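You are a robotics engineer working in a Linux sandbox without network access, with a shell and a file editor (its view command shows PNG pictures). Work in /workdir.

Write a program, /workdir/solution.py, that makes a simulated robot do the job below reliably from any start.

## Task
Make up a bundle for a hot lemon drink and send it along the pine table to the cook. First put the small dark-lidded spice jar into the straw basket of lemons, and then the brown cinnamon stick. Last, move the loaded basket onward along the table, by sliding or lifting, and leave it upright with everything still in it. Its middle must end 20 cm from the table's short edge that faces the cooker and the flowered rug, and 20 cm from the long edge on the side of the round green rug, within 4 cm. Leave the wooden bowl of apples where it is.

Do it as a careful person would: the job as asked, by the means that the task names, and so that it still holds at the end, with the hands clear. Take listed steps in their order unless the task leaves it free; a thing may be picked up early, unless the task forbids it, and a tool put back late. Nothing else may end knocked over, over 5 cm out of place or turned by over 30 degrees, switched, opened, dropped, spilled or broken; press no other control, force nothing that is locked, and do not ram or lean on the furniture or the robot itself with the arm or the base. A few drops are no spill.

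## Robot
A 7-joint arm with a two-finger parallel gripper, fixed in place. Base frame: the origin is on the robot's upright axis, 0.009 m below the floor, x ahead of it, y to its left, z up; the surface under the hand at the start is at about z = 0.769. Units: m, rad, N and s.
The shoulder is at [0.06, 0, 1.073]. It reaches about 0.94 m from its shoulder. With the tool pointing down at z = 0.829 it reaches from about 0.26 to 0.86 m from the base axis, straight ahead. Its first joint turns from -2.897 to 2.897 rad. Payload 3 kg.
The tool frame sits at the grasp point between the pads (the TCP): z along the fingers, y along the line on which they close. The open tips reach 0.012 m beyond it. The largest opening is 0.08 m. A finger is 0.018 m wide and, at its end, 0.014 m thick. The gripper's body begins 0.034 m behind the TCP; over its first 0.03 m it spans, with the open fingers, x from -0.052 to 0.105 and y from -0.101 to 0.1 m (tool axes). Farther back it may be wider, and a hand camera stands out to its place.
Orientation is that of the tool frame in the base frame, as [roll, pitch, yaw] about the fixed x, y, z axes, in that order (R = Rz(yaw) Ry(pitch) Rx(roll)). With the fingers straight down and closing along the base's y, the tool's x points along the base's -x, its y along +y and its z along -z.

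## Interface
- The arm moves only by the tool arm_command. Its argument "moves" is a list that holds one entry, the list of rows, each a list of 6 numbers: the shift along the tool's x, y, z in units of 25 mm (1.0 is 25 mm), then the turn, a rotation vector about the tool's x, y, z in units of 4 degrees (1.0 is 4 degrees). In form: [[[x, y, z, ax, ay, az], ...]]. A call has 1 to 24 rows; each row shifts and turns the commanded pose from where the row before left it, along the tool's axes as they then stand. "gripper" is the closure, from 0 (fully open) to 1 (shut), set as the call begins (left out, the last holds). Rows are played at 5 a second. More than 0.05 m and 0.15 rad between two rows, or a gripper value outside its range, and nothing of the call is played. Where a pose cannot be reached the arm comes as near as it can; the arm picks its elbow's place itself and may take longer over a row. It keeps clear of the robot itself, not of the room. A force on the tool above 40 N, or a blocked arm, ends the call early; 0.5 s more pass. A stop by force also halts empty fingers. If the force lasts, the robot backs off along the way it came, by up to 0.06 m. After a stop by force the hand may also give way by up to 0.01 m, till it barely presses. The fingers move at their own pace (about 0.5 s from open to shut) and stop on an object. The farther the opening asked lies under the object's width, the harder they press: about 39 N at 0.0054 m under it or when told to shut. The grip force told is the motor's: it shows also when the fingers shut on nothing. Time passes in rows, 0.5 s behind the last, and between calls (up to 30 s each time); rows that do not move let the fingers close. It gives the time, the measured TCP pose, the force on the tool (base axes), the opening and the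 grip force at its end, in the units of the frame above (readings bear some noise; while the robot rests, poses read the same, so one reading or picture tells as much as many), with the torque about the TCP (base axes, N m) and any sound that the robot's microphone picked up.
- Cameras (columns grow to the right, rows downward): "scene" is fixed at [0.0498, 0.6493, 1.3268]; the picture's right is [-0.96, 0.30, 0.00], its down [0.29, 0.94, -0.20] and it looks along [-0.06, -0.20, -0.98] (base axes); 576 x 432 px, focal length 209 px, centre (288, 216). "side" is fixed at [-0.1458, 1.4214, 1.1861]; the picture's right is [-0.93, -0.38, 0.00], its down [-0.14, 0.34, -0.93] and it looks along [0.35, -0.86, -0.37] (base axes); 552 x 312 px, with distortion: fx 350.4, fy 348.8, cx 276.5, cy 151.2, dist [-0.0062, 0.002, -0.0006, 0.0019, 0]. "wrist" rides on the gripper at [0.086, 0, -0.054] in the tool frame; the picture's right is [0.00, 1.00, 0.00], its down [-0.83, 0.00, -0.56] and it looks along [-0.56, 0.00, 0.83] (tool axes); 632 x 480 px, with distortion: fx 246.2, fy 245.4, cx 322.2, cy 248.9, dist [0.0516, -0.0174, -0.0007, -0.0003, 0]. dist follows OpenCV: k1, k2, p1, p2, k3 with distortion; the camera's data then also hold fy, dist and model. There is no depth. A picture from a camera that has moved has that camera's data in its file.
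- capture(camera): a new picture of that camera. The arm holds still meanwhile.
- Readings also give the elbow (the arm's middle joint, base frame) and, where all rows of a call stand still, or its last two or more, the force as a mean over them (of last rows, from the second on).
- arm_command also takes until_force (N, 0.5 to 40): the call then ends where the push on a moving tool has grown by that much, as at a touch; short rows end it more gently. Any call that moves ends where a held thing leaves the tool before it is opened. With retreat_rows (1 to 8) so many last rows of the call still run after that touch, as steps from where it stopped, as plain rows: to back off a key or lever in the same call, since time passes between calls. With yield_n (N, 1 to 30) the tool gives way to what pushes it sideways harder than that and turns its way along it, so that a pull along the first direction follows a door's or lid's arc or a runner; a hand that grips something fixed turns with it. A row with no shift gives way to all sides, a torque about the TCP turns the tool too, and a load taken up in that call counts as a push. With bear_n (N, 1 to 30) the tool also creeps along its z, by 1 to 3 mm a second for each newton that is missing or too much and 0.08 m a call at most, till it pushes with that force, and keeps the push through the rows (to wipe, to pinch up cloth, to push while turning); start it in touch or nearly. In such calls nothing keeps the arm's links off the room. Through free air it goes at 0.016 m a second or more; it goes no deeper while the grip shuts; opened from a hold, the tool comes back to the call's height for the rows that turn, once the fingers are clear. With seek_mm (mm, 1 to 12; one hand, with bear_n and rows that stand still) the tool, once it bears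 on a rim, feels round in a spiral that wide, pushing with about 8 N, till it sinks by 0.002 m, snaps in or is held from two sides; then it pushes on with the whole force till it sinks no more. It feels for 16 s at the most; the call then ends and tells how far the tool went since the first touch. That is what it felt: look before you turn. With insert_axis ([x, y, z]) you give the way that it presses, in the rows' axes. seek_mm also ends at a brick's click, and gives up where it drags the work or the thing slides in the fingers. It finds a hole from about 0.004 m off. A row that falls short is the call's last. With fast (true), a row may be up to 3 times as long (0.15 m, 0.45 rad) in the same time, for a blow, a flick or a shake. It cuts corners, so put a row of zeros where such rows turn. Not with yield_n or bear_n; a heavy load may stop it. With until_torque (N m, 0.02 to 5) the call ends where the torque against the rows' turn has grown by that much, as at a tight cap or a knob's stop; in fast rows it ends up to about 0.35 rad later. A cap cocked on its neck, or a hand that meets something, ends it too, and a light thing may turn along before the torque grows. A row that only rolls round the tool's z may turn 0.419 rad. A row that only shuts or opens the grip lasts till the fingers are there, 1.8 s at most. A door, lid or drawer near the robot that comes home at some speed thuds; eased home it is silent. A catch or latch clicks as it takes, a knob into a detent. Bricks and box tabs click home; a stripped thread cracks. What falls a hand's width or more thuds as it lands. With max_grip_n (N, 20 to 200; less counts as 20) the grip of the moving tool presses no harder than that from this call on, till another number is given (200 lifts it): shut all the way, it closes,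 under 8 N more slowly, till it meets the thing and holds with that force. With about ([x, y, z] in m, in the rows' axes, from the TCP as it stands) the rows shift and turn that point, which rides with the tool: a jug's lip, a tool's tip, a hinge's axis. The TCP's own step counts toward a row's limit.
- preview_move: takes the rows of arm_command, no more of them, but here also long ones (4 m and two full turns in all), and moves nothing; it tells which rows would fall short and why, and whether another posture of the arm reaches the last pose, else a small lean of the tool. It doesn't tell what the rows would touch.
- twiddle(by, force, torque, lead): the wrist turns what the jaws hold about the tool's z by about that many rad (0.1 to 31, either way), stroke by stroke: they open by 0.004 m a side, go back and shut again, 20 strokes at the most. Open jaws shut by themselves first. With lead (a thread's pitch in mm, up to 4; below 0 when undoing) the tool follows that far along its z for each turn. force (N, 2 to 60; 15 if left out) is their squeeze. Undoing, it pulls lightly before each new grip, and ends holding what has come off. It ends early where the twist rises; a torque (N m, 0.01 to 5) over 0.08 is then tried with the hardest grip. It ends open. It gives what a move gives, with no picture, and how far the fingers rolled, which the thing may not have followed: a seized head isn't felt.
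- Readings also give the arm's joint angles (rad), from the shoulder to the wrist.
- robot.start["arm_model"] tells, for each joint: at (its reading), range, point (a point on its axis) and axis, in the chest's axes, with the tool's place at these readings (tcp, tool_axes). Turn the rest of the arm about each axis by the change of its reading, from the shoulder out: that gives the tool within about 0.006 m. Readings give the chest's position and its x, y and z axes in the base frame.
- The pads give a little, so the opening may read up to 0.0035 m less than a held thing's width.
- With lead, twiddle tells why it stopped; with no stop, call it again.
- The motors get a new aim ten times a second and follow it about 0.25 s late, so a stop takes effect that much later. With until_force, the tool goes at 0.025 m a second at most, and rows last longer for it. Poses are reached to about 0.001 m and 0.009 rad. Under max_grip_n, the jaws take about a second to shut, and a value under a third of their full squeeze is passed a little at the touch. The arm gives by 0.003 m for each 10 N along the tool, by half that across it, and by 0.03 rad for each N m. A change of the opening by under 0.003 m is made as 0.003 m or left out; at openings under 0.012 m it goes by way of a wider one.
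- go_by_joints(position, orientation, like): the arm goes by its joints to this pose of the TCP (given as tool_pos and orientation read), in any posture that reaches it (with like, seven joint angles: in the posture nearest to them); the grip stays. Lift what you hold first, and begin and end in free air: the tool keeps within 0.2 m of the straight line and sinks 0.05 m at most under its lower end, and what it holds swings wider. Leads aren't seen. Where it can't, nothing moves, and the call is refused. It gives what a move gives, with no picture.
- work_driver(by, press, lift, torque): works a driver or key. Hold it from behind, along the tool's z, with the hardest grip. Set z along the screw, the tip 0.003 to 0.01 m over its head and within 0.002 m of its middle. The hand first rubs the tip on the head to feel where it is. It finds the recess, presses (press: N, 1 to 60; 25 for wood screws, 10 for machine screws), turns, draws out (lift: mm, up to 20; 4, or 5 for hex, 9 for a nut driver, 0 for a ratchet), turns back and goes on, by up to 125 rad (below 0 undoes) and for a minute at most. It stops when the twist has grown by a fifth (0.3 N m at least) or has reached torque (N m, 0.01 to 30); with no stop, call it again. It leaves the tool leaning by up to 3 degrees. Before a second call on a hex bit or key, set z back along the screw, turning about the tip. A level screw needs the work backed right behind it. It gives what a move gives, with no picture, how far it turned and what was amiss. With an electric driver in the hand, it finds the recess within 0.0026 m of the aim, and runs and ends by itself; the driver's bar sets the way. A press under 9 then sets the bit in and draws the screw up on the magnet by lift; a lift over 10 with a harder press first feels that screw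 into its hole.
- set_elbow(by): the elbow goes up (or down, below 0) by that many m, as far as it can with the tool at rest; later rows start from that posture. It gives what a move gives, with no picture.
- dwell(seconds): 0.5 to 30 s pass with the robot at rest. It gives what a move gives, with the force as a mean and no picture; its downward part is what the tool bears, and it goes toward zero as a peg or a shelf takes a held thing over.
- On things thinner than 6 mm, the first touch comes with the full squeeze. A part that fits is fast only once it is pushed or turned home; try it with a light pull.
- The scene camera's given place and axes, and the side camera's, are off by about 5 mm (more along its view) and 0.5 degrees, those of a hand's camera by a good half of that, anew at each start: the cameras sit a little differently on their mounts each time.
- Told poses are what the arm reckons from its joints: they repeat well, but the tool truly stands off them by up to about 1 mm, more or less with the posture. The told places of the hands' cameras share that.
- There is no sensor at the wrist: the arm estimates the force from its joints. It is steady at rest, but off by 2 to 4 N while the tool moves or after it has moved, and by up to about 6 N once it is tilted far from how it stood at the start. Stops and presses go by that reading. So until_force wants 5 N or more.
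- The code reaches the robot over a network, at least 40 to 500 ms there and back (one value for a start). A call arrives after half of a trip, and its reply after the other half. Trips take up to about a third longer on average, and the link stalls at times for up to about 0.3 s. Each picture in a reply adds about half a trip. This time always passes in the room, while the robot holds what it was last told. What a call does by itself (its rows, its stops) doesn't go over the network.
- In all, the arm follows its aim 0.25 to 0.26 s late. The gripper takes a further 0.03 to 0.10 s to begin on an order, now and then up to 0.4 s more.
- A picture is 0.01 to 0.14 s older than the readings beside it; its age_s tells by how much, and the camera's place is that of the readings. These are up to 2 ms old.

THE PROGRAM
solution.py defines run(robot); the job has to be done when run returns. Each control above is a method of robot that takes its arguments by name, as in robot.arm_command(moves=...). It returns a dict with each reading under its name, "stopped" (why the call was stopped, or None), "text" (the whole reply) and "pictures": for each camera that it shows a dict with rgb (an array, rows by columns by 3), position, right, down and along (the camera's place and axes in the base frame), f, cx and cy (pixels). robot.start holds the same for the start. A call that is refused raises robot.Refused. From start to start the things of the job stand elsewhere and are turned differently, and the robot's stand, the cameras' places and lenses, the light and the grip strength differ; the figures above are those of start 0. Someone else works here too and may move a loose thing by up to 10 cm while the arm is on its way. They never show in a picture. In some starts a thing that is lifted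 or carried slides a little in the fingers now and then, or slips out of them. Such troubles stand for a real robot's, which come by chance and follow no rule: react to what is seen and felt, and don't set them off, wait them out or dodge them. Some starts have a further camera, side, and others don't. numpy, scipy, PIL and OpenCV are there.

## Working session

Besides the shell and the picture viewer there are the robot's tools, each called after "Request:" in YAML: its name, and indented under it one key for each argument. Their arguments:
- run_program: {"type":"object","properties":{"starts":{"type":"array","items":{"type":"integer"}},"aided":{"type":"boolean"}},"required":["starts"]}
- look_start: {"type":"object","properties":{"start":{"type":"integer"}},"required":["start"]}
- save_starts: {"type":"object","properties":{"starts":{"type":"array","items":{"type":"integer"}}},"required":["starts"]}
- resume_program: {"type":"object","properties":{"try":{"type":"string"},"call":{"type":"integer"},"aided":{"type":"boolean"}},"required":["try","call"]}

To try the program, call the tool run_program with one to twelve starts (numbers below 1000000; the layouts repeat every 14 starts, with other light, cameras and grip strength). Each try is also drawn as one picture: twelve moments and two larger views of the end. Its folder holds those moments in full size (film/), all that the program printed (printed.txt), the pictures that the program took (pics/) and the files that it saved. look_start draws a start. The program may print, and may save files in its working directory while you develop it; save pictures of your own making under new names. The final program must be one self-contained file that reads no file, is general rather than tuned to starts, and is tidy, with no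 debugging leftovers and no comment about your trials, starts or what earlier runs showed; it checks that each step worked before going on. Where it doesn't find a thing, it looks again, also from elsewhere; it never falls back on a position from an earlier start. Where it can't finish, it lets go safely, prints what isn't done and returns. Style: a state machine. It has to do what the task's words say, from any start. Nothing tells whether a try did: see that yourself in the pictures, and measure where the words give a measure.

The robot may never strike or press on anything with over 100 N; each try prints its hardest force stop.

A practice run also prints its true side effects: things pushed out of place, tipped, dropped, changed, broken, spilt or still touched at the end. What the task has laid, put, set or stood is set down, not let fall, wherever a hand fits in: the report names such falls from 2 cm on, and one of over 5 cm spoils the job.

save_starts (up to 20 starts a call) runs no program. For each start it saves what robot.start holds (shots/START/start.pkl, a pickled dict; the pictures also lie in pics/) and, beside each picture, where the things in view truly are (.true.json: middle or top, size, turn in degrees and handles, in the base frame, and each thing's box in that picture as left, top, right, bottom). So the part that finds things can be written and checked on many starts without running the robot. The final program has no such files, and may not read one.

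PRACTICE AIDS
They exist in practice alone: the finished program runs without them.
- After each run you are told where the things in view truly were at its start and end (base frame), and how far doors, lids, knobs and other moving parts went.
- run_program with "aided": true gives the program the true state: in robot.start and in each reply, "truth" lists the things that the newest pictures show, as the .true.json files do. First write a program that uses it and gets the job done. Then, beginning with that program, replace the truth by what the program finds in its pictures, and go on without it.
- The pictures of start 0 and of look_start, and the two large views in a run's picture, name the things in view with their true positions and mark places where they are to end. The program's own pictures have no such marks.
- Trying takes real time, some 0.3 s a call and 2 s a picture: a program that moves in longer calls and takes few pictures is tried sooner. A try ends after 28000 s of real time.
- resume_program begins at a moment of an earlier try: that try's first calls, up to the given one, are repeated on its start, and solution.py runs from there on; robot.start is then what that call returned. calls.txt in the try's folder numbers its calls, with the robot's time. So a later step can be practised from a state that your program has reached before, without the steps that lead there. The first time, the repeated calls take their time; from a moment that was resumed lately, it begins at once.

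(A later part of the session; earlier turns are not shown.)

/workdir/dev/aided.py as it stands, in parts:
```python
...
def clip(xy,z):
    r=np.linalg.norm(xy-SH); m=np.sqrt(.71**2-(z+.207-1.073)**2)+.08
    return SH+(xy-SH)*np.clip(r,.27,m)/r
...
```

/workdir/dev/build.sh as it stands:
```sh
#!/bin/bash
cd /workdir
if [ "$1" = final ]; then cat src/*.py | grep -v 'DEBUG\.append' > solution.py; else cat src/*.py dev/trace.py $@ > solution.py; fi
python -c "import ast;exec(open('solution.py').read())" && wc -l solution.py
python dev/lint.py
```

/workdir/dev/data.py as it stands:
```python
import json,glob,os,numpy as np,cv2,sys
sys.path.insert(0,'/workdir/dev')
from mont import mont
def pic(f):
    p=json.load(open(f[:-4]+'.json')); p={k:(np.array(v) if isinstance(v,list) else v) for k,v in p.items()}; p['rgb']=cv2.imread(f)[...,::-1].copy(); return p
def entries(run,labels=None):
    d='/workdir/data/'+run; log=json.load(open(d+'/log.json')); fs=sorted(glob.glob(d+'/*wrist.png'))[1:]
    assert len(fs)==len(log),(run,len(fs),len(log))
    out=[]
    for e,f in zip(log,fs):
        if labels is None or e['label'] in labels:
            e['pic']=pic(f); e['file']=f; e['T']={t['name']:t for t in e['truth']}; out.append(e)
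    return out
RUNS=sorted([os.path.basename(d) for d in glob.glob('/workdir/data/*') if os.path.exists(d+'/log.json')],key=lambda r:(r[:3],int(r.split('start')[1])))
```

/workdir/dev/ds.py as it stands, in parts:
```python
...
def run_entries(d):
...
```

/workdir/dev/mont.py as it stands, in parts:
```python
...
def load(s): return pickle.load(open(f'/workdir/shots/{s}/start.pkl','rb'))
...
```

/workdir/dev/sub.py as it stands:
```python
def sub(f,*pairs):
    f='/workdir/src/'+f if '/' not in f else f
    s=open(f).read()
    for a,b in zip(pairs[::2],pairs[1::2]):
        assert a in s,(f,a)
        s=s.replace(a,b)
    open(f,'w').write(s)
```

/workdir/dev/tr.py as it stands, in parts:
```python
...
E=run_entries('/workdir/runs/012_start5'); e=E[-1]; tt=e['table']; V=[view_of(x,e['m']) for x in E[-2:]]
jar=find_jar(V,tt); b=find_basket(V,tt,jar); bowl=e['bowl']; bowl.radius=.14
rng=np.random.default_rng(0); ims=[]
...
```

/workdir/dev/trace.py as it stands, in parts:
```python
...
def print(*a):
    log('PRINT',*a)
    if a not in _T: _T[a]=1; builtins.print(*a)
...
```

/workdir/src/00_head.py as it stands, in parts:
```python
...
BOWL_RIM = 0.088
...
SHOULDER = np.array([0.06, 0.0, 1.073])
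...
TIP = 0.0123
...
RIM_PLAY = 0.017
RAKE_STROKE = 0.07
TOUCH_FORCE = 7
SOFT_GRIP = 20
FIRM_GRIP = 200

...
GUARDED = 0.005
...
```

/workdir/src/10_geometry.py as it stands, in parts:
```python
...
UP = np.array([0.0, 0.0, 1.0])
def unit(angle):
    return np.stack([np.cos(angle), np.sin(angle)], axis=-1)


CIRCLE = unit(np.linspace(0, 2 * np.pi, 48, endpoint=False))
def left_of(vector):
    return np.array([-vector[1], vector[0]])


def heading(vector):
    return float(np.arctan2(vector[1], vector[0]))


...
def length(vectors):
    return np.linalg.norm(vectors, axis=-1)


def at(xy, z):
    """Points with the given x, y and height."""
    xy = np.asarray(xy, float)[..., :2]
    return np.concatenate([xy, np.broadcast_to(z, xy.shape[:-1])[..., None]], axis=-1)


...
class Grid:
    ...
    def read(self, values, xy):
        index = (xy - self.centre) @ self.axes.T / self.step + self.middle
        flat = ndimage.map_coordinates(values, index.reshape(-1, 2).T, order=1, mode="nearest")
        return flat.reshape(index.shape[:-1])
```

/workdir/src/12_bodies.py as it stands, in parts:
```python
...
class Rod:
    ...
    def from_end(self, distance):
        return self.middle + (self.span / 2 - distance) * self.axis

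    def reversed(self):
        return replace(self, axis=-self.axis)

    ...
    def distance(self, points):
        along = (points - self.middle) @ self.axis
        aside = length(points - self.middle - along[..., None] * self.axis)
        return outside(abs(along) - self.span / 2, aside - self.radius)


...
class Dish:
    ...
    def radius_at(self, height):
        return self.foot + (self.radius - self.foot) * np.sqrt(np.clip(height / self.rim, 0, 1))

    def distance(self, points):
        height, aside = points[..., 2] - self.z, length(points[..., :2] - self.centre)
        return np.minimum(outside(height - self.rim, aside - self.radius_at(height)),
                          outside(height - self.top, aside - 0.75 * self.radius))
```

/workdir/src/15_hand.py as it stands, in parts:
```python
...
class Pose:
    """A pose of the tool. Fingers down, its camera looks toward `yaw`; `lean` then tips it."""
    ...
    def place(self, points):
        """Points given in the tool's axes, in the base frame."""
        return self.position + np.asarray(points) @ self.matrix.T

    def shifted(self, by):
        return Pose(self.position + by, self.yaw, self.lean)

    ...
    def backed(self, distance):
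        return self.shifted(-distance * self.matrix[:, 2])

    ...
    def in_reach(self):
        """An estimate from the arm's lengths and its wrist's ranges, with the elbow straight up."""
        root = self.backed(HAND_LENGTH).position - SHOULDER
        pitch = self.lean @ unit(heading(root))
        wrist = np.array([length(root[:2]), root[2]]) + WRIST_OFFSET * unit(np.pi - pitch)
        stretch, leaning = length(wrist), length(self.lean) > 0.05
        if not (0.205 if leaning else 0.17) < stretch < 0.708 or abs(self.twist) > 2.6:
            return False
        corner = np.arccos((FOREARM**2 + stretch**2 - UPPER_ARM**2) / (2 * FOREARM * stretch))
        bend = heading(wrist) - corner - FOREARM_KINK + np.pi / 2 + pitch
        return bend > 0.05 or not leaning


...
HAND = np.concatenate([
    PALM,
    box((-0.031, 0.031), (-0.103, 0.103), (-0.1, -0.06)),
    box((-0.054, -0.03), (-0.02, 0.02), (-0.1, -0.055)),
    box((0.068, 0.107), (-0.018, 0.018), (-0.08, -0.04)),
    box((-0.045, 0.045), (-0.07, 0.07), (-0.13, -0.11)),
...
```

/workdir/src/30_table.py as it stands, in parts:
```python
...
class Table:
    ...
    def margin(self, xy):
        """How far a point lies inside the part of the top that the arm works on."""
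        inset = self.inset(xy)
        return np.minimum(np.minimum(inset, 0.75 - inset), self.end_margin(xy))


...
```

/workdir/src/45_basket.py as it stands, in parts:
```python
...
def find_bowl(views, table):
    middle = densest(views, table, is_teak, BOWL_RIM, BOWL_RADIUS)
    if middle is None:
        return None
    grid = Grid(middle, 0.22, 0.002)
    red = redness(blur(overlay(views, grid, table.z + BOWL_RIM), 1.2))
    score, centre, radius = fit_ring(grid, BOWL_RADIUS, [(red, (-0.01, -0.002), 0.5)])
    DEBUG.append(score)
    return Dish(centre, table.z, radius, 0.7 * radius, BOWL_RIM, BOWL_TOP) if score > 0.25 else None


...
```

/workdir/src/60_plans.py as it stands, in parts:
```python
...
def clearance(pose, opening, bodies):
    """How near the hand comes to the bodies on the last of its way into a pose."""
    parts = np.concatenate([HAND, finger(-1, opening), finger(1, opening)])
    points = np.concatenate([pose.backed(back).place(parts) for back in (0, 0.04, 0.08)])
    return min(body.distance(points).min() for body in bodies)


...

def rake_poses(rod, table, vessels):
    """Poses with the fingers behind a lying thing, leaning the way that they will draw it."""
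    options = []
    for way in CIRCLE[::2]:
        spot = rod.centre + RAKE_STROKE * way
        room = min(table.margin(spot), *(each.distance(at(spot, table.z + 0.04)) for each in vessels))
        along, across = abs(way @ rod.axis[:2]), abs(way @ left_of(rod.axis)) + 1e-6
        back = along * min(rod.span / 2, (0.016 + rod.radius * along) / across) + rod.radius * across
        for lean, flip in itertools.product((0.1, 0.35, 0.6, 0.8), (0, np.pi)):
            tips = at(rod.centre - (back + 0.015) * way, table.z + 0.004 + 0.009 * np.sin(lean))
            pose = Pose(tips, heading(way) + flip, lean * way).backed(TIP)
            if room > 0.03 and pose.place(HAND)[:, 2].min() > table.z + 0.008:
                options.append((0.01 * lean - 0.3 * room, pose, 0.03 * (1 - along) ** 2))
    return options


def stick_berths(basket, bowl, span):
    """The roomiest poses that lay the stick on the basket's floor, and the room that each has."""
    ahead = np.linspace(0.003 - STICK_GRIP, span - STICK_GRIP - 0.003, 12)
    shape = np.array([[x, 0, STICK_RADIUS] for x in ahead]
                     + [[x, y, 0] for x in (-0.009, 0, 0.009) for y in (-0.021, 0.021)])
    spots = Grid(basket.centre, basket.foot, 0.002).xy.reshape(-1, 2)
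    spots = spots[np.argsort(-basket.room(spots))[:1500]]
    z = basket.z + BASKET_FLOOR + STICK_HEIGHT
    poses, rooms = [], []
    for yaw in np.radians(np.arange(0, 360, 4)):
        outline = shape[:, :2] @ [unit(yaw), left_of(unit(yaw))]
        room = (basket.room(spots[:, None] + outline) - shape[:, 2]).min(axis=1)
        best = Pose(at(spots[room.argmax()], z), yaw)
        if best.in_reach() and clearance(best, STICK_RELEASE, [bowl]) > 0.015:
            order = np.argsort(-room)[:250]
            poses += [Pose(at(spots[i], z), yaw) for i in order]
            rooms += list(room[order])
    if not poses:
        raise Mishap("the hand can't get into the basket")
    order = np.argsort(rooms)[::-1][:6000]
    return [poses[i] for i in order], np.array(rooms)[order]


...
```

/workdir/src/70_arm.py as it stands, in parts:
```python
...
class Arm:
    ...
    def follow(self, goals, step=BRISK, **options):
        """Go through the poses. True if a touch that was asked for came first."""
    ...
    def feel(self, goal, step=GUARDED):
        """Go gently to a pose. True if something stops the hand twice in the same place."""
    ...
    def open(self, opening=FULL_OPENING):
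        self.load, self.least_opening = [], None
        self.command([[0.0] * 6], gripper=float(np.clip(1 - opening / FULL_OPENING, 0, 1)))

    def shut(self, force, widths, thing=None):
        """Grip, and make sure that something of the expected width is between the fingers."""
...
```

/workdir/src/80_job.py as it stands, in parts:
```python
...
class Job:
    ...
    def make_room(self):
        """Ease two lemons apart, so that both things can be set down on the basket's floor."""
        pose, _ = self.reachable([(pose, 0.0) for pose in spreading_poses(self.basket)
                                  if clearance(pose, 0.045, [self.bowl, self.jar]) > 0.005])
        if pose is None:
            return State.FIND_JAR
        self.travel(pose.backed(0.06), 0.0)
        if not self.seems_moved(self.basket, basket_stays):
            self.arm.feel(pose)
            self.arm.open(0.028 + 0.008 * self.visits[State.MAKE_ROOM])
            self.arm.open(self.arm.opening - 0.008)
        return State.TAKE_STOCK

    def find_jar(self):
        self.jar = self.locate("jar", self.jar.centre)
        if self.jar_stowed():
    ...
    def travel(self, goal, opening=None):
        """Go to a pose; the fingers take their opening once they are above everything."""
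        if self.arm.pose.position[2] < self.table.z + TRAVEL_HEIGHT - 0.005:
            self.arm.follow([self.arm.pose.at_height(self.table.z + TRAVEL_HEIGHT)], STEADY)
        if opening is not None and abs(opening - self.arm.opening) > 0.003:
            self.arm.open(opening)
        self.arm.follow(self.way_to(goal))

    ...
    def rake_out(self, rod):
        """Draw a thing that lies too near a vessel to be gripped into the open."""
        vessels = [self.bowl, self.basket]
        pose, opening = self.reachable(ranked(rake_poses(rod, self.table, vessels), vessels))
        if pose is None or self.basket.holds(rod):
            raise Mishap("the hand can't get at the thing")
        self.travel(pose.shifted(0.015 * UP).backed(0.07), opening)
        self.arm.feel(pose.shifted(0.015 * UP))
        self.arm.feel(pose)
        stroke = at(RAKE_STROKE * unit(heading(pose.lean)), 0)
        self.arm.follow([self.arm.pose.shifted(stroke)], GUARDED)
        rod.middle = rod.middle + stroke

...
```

View /workdir/tmp/a.png

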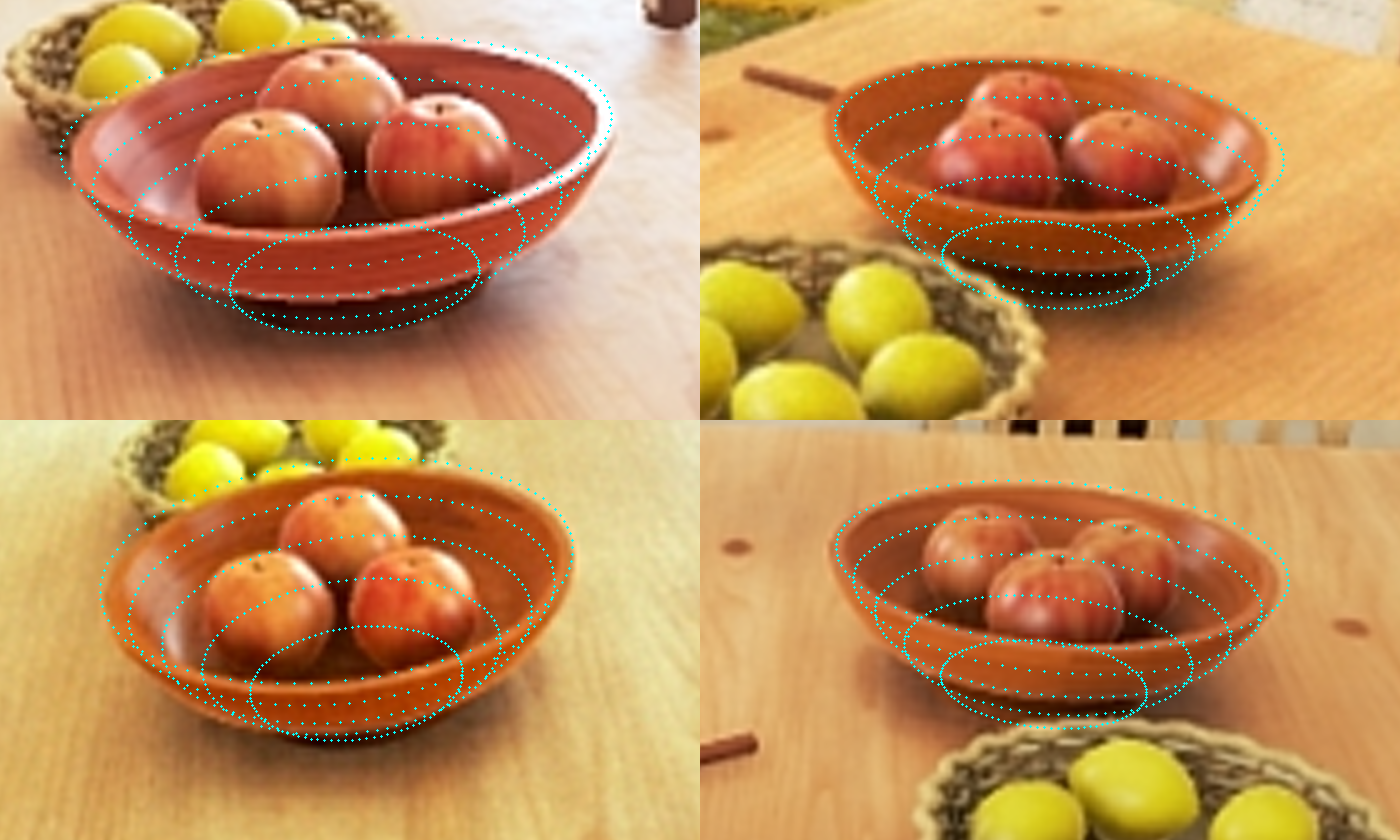

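```bash
cd /workdir/dev && python - <<'E'
from sub import sub
sub('12_bodies.py','(self.radius - self.foot) * np.sqrt(np.clip(height / self.rim, 0, 1))','(self.radius - self.foot) * np.clip(height / self.rim, 0, 1) ** 0.7')
sub('45_basket.py','0.7 * radius, BOWL_RIM','0.5 * radius, BOWL_RIM')
E
cd .. && dev/build.sh && PYTHONPATH=dev timeout 550 python dev/tr.py
```

```text
1662 solution.py
undefined set() set()
unused set()Traceback (most recent call last):
  File "/workdir/dev/tr.py", line 1, in <module>
    from ds import *
  File "/workdir/dev/ds.py", line 1, in <module>
    from lib import *
  File "/workdir/dev/lib.py", line 2, in <module>
    from data import *
  File "/workdir/dev/data.py", line 1, in <module>
    import json,glob,os,numpy as np,cv2,sys
ModuleNotFoundError: No module named 'cv2'
```

View /workdir/tmp/a.png

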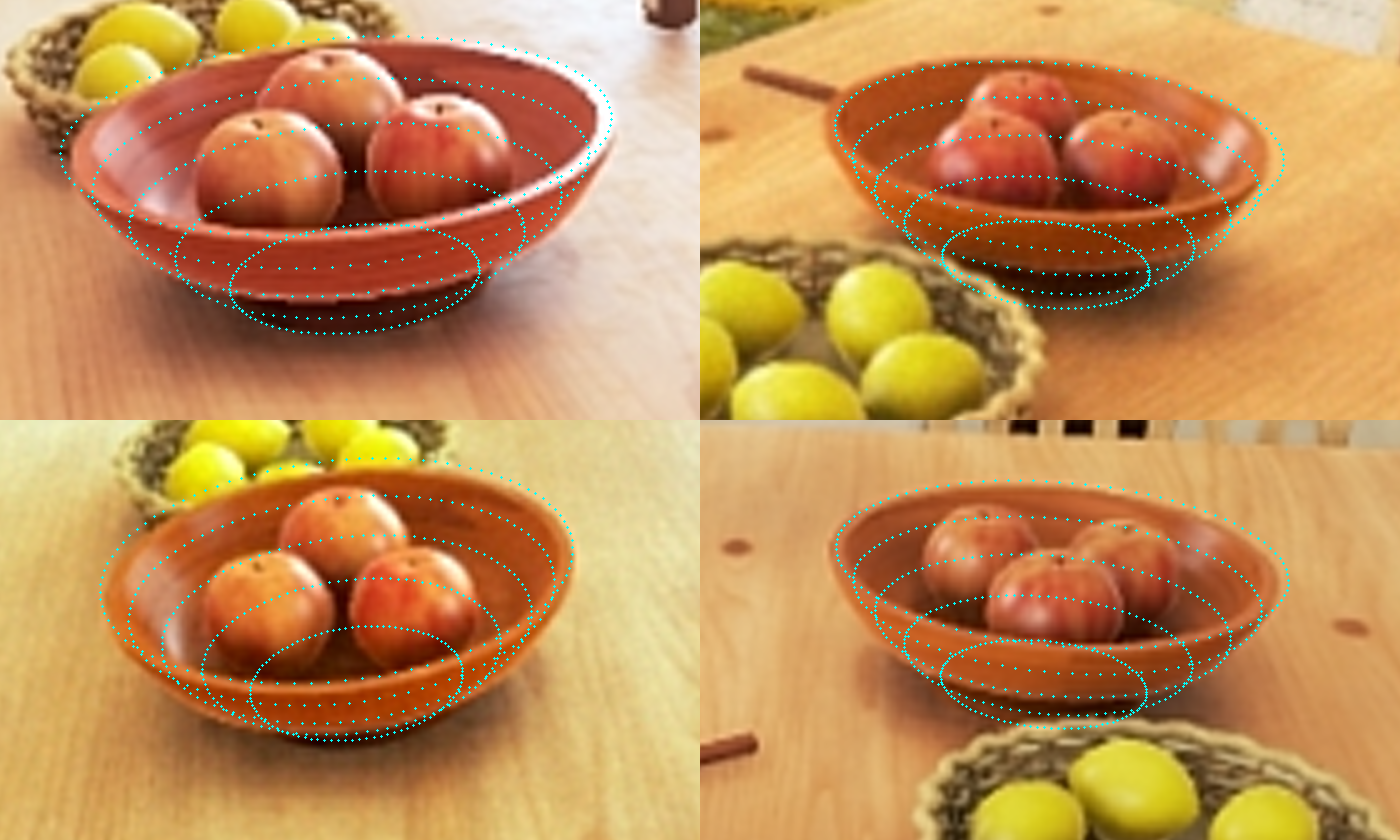

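```bash
cd /workdir && sed -i 's/bowl.radius=.14/bowl.radius=.138; bowl.foot=.069/' dev/tr.py && time timeout 550 python dev/tr.py; cat dev/ds.py dev/lib.py
```

```text
stick Counter({0: 85, 2: 56, 1: 19})
jar Counter({0: 83, 2: 43, 1: 34})
from lib import *
import re
def run_entries(d):
    log=json.load(open(d+'/log.json')); fs=sorted(glob.glob(d+'/pics/*wrist.png') or glob.glob(d+'/*wrist.png'),key=lambda f:int(os.path.basename(f).split('_')[0]))[1:]
    if len(fs)!=len(log): return []
    T={}
    for e in log[::-1]:
        for t in e['truth']: T[t['name']]=t
    for e,f in zip(log,fs):
        e['file']=f; e['pic']=pic(f); T=dict(T,**{t['name']:t for t in e['truth']}); e['T']=T; e['names']={t['name'] for t in e['seen']}
    m=find_mount([view_of(e) for e in log[:3]])
    for e in log:
        e['m']=m; T=e['T']; tt=e['table']=true_table(T); tt.near-=.004; tt.ends=[tt.ends[0]+.006,tt.ends[1]-.006]
        e['bowl']=Dish(tt.point(.399,tt.ends[1]-.505),tt.z,.137,.096,BOWL_RIM,BOWL_TOP)
        b=T['straw basket']; e['basket']=Dish(np.array(b['centre'][:2]),tt.z,.118,.097,RIM_HEIGHT,LEMON_TOP)
        j=T['cloves jar']; e['jar']=Rod(np.array(j['centre']),UP,JAR_LENGTH,JAR_RADIUS if j['tilt']<10 else .05)
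    return log
DIRS=sorted(glob.glob('/workdir/data/*'))+[d for d in sorted(glob.glob('/workdir/runs/*')) if os.path.exists(d+'/log.json') and int(d.split('/')[-1][:3])>5]
import sys,glob; sys.path.insert(0,'/workdir/dev')
from data import *
DEBUG=[]
for _f in sorted(glob.glob('/workdir/src/*.py')): exec(compile(open(_f).read(),_f,'exec'))
np.set_printoptions(precision=1,suppress=True,linewidth=200)
def pose_of(e): return Pose.from_reading(dict(tool_pos=e['p'],orientation=e['o']))
def view_of(e,m=None): return View(e['pic'],pose_of(e),e['opening'],m or Mount())
def calib(r): return find_mount([view_of(e) for e in entries(r,['sweep'])])
def true_table(T):
    t=T['pine table']; a=np.radians(t['yaw']); c=np.array(t['top'][:2])
    return Table(t['top'][2],a,c@unit(a)-.171,[c@left_of(unit(a))-.61,c@left_of(unit(a))+.609])
real	0m15.031s
user	0m14.637s
sys	0m0.168s
```

View /workdir/tmp/a.png

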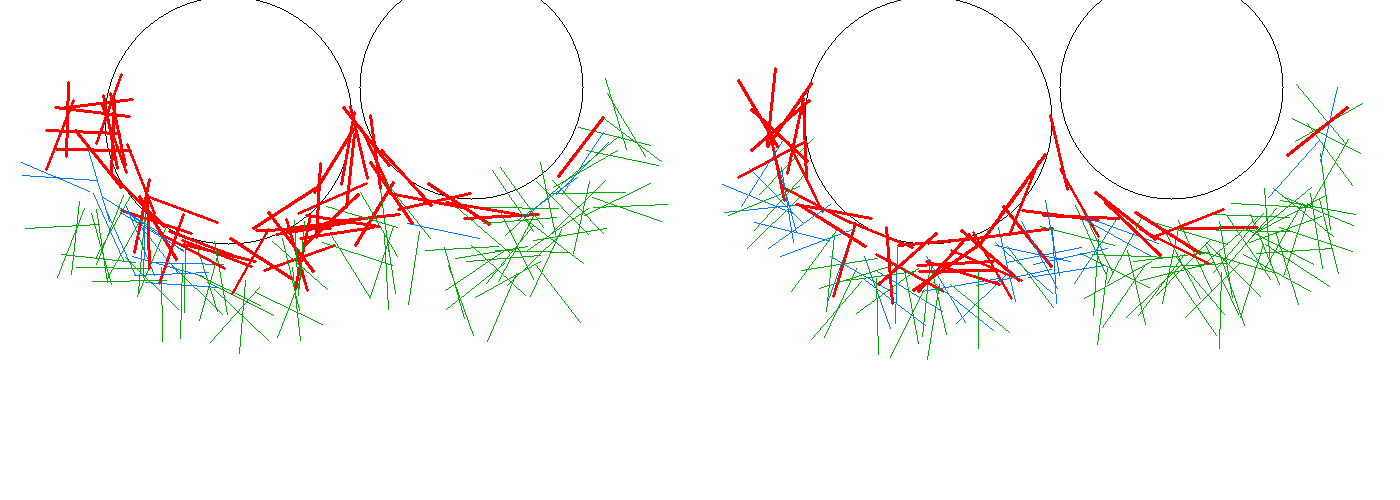

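```bash
cd /workdir && cat > dev/tr2.py <<'E'
from ds import *
np.set_printoptions(precision=3)
import pickle
print(pickle.load(open('/workdir/shots/5/start.pkl','rb'))['arm_model'])
for run in ('012_start5','011_start0'):
    E=run_entries('/workdir/runs/'+run); e=E[10]; tt=e['table']; bowl=e['bowl']; bowl.radius=.138; bowl.foot=.069; b=e['basket']
    for d in (.17,.15,.135):
        c=bowl.centre-d*tt.across
        print(run,d,'range',length(c-SHOULDER[:2]).round(3))
        for lean in (0.1,.35,.6,.8,1.0):
            way=-tt.across; out=[]
            for flip in (0,np.pi):
                tips=at(c-.021*way,tt.z+.004+.009*np.sin(lean)); p=Pose(tips,heading(way)+flip,lean*way).backed(TIP)
                out.append((p.in_reach(),round(p.twist,2),round(clearance(p,.03,[bowl,b]),3),round(p.place(HAND)[:,2].min()-tt.z,3)))
            print('   ',lean,out)
E
python dev/tr2.py; python - <<'E'
import json,glob,numpy as np
for s in range(14):
    T={}
    for f in glob.glob(f'/workdir/shots/{s}/pics/*.true.json'):
        L=json.load(open(f)); L=L if isinstance(L,list) else L['things']
        for t in L: T[t['name'][:4]]=t
    t=T['pine']; a=np.radians(t['yaw']); u=np.array([np.cos(a),np.sin(a)]); v=np.array([-u[1],u[0]]); o=np.array(t['top'][:2])-.171*u
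    f=lambda n:(np.round([(np.array(T[n]['centre'][:2])-o)@u,(np.array(T[n]['centre'][:2])-o)@v],3).tolist()) if n in T else None
    print(s,'robot',np.round([(np.array([.06,0])-o)@u,(np.array([.06,0])-o)@v],2),'jar',f('clov'),'stick',f('cinn'),'bowl',f('teak'),'basket',f('stra'))
E
```

```text
{'at': [0.87668, -0.18343, 0.00192, 2.23594, 0.00035, 1.09066, 0.87965], 'range': [[-2.86234, 2.86234], [-1.72788, 1.72788], [-2.86234, 2.86234], [0.10472, 3.03687], [-2.86234, 2.86234], [-0.57596, 3.12414], [-3.64774, 2.07694]], 'point': [[0.06, 0.0, 0.0], [0.06, 0.0, 0.0], [0.0231, -0.0443, 0.3107], [0.0749, 0.0181, 0.3257], [0.3165, 0.3095, 0.221], [0.3165, 0.3095, 0.221], [0.3726, 0.3772, 0.1139]], 'axis': [[0.0, 0.0, 1.0], [-0.7686, 0.6397, 0.0], [-0.1167, -0.1402, 0.9832], [-0.7699, 0.6382, -0.0004], [0.5657, 0.6822, -0.4632], [-0.7698, 0.6383, 0.0], [-0.0009, -0.0011, -1.0]], 'slides': [False, False, False, False, False, False, False], 'tcp': [0.3725, 0.3771, 0.0139], 'tool_axes': [[-1.0, 0.0012, 0.0009], [0.0012, 1.0, -0.0011], [-0.0009, -0.0011, -1.0]]}
012_start5 0.17 range 0.613
    0.1 [(np.True_, 1.92, np.float64(-0.038), np.float64(0.051)), (np.True_, -1.22, np.float64(-0.012), np.float64(0.046))]
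    0.35 [(np.True_, 1.91, np.float64(-0.019), np.float64(0.045)), (np.True_, -1.23, np.float64(-0.002), np.float64(0.02))]
    0.6 [(False, 1.91, np.float64(0.002), np.float64(0.034)), (False, -1.23, np.float64(0.008), np.float64(-0.008))]
    0.8 [(False, 1.91, np.float64(0.008), np.float64(0.019)), (False, -1.23, np.float64(0.023), np.float64(-0.03))]
    1.0 [(False, 1.91, np.float64(0.02), np.float64(0.002)), (False, -1.23, np.float64(0.039), np.float64(-0.05))]
012_start5 0.15 range 0.631
    0.1 [(np.True_, 1.93, np.float64(-0.04), np.float64(0.051)), (np.True_, -1.21, np.float64(-0.022), np.float64(0.046))]
    0.35 [(np.True_, 1.93, np.float64(-0.022), np.float64(0.045)), (np.True_, -1.21, np.float64(-0.007), np.float64(0.02))]
    0.6 [(False, 1.93, np.float64(-0.009), np.float64(0.034)), (False, -1.22, np.float64(-0.001), np.float64(-0.008))]
    0.8 [(False, 1.92, np.float64(0.005), np.float64(0.019)), (False, -1.22, np.float64(0.008), np.float64(-0.03))]
    1.0 [(False, 1.92, np.float64(0.009), np.float64(0.002)), (False, -1.22, np.float64(0.019), np.float64(-0.05))]
012_start5 0.135 range 0.645
    0.1 [(np.True_, 1.94, np.float64(-0.041), np.float64(0.051)), (np.True_, -1.2, np.float64(-0.029), np.float64(0.046))]
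    0.35 [(np.True_, 1.94, np.float64(-0.025), np.float64(0.045)), (np.True_, -1.2, np.float64(-0.016), np.float64(0.02))]
    0.6 [(False, 1.94, np.float64(-0.014), np.float64(0.034)), (False, -1.21, np.float64(-0.006), np.float64(-0.008))]
    0.8 [(False, 1.93, np.float64(-0.002), np.float64(0.019)), (False, -1.21, np.float64(-0.0), np.float64(-0.03))]
    1.0 [(False, 1.93, np.float64(0.007), np.float64(0.002)), (False, -1.21, np.float64(0.006), np.float64(-0.05))]
011_start0 0.17 range 0.617
    0.1 [(np.True_, 1.85, np.float64(-0.038), np.float64(0.051)), (np.True_, -1.29, np.float64(-0.012), np.float64(0.046))]
    0.35 [(np.True_, 1.84, np.float64(-0.019), np.float64(0.045)), (np.True_, -1.3, np.float64(-0.002), np.float64(0.02))]
    0.6 [(False, 1.84, np.float64(0.002), np.float64(0.034)), (False, -1.3, np.float64(0.008), np.float64(-0.008))]
    0.8 [(False, 1.84, np.float64(0.008), np.float64(0.019)), (False, -1.3, np.float64(0.023), np.float64(-0.03))]
    1.0 [(False, 1.84, np.float64(0.02), np.float64(0.002)), (False, -1.3, np.float64(0.039), np.float64(-0.05))]
011_start0 0.15 range 0.635
    0.1 [(np.True_, 1.86, np.float64(-0.04), np.float64(0.051)), (np.True_, -1.28, np.float64(-0.022), np.float64(0.046))]
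    0.35 [(np.True_, 1.86, np.float64(-0.022), np.float64(0.045)), (np.True_, -1.28, np.float64(-0.007), np.float64(0.02))]
    0.6 [(False, 1.86, np.float64(-0.009), np.float64(0.034)), (False, -1.28, np.float64(-0.001), np.float64(-0.008))]
    0.8 [(False, 1.86, np.float64(0.005), np.float64(0.019)), (False, -1.29, np.float64(0.008), np.float64(-0.03))]
    1.0 [(False, 1.85, np.float64(0.009), np.float64(0.002)), (False, -1.29, np.float64(0.019), np.float64(-0.05))]
011_start0 0.135 range 0.648
    0.1 [(np.True_, 1.87, np.float64(-0.041), np.float64(0.051)), (np.True_, -1.27, np.float64(-0.029), np.float64(0.046))]
    0.35 [(np.True_, 1.87, np.float64(-0.025), np.float64(0.045)), (np.True_, -1.27, np.float64(-0.016), np.float64(0.02))]
    0.6 [(False, 1.87, np.float64(-0.014), np.float64(0.034)), (False, -1.27, np.float64(-0.006), np.float64(-0.008))]
    0.8 [(False, 1.87, np.float64(-0.002), np.float64(0.019)), (False, -1.27, np.float64(-0.0), np.float64(-0.03))]
    1.0 [(False, 1.87, np.float64(0.007), np.float64(0.002)), (False, -1.28, np.float64(0.006), np.float64(-0.05))]
0 robot [-0.31 -0.21] jar [0.096, -0.215] stick [0.08, 0.209] bowl [0.397, 0.098] basket [0.433, -0.168]
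1 robot [-0.33 -0.17] jar [0.208, -0.129] stick [0.098, 0.108] bowl None basket [0.431, -0.17]
2 robot [-0.34 -0.16] jar [0.237, -0.129] stick [0.106, -0.177] bowl None basket [0.433, -0.167]
3 robot [-0.31 -0.17] jar [0.21, -0.394] stick [0.033, 0.049] bowl None basket [0.434, -0.166]
4 robot [-0.27 -0.16] jar [0.051, -0.034] stick [0.114, -0.02] bowl None basket [0.433, -0.167]
5 robot [-0.33 -0.17] jar [0.213, -0.342] stick [0.2, 0.058] bowl None basket [0.433, -0.169]
6 robot [-0.23 -0.17] jar [0.16, -0.363] stick [0.168, -0.151] bowl None basket [0.434, -0.165]
7 robot [-0.31 -0.19] jar [0.243, -0.328] stick [0.178, 0.153] bowl None basket [0.432, -0.169]
8 robot [-0.26 -0.04] jar [0.145, -0.039] stick [0.013, -0.112] bowl None basket [0.432, -0.169]
9 robot [-0.23 -0.12] jar [0.206, -0.105] stick [0.107, 0.203] bowl [0.398, 0.096] basket [0.431, -0.171]
10 robot [-0.29 -0.19] jar [0.133, 0.052] stick [0.08, 0.007] bowl [0.397, 0.1] basket [0.434, -0.166]
11 robot [-0.32 -0.15] jar [0.265, -0.37] stick [0.087, -0.134] bowl None basket [0.434, -0.165]
12 robot [-0.25 -0.16] jar [0.136, -0.284] stick [0.188, -0.046] bowl [0.398, 0.099] basket [0.434, -0.166]
13 robot [-0.33 -0.14] jar [0.102, 0.057] stick [0.231, -0.172] bowl None basket [0.433, -0.17]
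```

```bash
cd /workdir/dev && python - <<'E'
from sub import sub
sub('15_hand.py','''        pitch = self.lean @ unit(heading(root))
''','''        pitch, roll = self.lean @ unit(heading(root)), self.lean @ left_of(unit(heading(root)))
''','''        return bend > 0.05 or not leaning''','''        return bend > (0.05 if abs(roll) > 0.12 else -0.5)''')
s=open('/workdir/src/60_plans.py').read()
a=s.index('def rake_poses'); b=s.index('def stick_berths')
s=s[:a]+'''def rake_poses(rod, table, vessels):
    """Poses with the fingers behind a lying thing or round its end, leaning the way they draw it."""
    holds = [(each.from_end(0.012)[:2], unit(heading(each.axis) + skew), 2 * rod.radius + RAKE_GAP)
             for each in (rod, rod.reversed()) for skew in (0, 0.2, -0.2, 0.4, -0.4)]
    for way in CIRCLE[::2]:
        along, across = abs(way @ rod.axis[:2]), abs(way @ left_of(rod.axis)) + 1e-6
        back = along * min(rod.span / 2, (0.016 + rod.radius * along) / across) + rod.radius * across
        holds.append((rod.centre - (back + 0.015) * way, way, RAKE_GAP * (1 - along) ** 2))
    options = []
    for (tips, way, opening), lean, flip in itertools.product(holds, RAKE_LEANS, (0, np.pi)):
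        spot = at(rod.centre + RAKE_STROKE * way, table.z + 0.04)
        room = min(table.margin(spot[:2]), *(each.distance(spot) for each in vessels))
        pose = Pose(at(tips, table.z + 0.004 + 0.009 * np.sin(lean)), heading(way) + flip, lean * way)
        if room > 0.03 and pose.backed(TIP).place(HAND)[:, 2].min() > table.z + 0.008:
            options.append((0.01 * lean - 0.3 * room - 0.2 * opening, pose.backed(TIP), opening))
    return options


'''+s[b:]
open('/workdir/src/60_plans.py','w').write(s)
sub('00_head.py','RAKE_STROKE = 0.07\n','RAKE_STROKE = 0.07\nRAKE_GAP = 0.028\nRAKE_LEANS = (0.1, 0.3, 0.44, 0.65, 0.85)\n')
sub('80_job.py','''        self.arm.feel(pose)
        stroke = at(RAKE_STROKE * unit(heading(pose.lean)), 0)
        self.arm.follow([self.arm.pose.shifted(stroke)], GUARDED)
''','''        self.arm.feel(pose)
        if opening > RAKE_GAP:
            self.arm.shut(SOFT_GRIP, (rod.radius, opening - 0.01))
        stroke = at(RAKE_STROKE * unit(heading(pose.lean)), 0)
        self.arm.follow([self.arm.pose.shifted(stroke)], GUARDED)
        self.arm.open(opening)
''')
E
cd .. && dev/build.sh && time timeout 550 python dev/tr.py
```

```text
1669 solution.py
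undefined set() set()
unused set()
stick Counter({0: 85, 2: 40, 1: 35})
jar Counter({0: 83, 1: 56, 2: 21})
real	0m27.956s
user	0m27.559s
sys	0m0.131s
```

View /workdir/tmp/a.png

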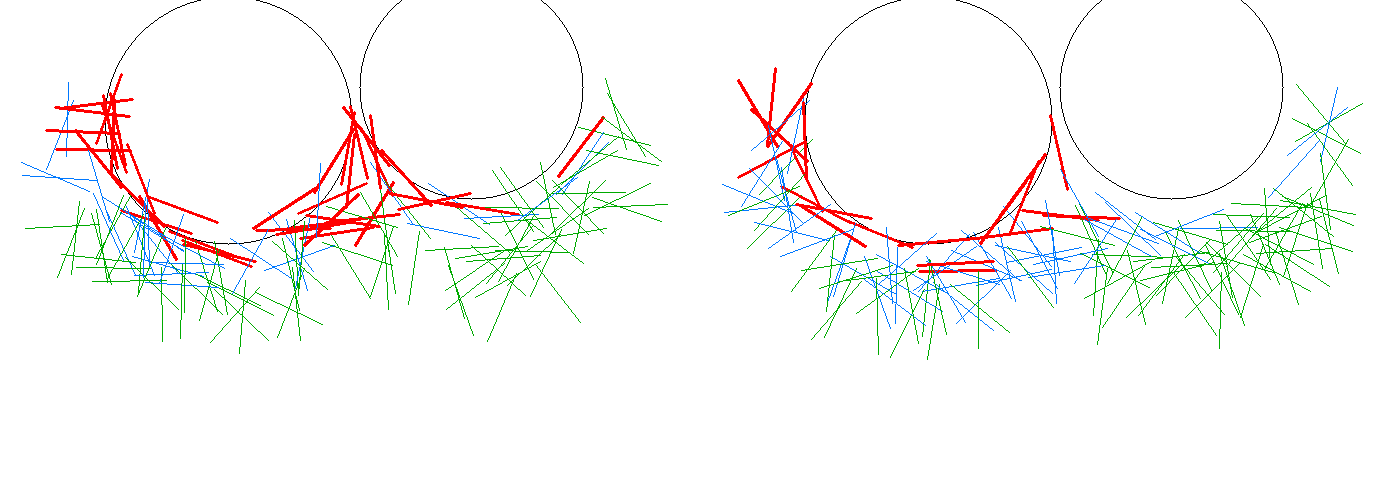

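```bash
cd /workdir/dev && python - <<'E'
from sub import sub
s=open('/workdir/src/60_plans.py').read()
a=s.index('def rake_poses'); b=s.index('def stick_berths')
s=s[:a]+'''def rake_holds(rod, lean):
    """Fingertips round the end of a lying thing or behind it: their place, way and opening."""
    for each, skew in itertools.product((rod, rod.reversed()), (0, 0.2, -0.2, 0.4, -0.4)):
        yield each.from_end(0.012)[:2], unit(heading(each.axis) + skew), 2 * rod.radius + RAKE_GAP
    slack = (0.014 + rod.radius + (rod.radius - 0.01) * np.sin(lean)) / np.cos(lean) - rod.radius
    for way in CIRCLE[::2]:
        along, across = abs(way @ rod.axis[:2]), abs(way @ left_of(rod.axis)) + 1e-6
        half = min(rod.span / 2, (0.016 + rod.radius * along) / across)
        back = half * along + rod.radius * across + slack
        yield rod.centre - back * way, way, RAKE_GAP * (1 - along) ** 2


def rake_poses(rod, table, vessels):
    """Poses that can draw a lying thing into the open; each leans the way that it draws."""
    options = []
    for lean, flip in itertools.product(RAKE_LEANS, (0, np.pi)):
        z = table.z + 0.004 + 0.009 * np.sin(lean)
        for tips, way, opening in rake_holds(rod, lean):
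            pose = Pose(at(tips, z), heading(way) + flip, lean * way).backed(TIP)
            spot = at(rod.centre + RAKE_STROKE * way, table.z + 0.04)
            room = min(table.margin(spot[:2]), *(each.distance(spot) for each in vessels))
            if room > 0.03 and pose.place(HAND)[:, 2].min() > table.z + 0.008:
                options.append((0.01 * lean - 0.3 * room - 0.2 * opening, pose, opening))
    return options


'''+s[b:]
open('/workdir/src/60_plans.py','w').write(s)
sub('80_job.py','''        self.travel(pose.shifted(0.015 * UP).backed(0.07), opening)
        self.arm.feel(pose.shifted(0.015 * UP))
''','''        self.travel(pose.backed(0.08), opening)
''')
E
cd .. && dev/build.sh && time timeout 550 python dev/tr.py
```

```text
1676 solution.py
undefined set() set()
unused set()
stick Counter({0: 85, 2: 41, 1: 34})
jar Counter({0: 83, 1: 55, 2: 22})
real	0m28.101s
user	0m27.700s
sys	0m0.145s
```

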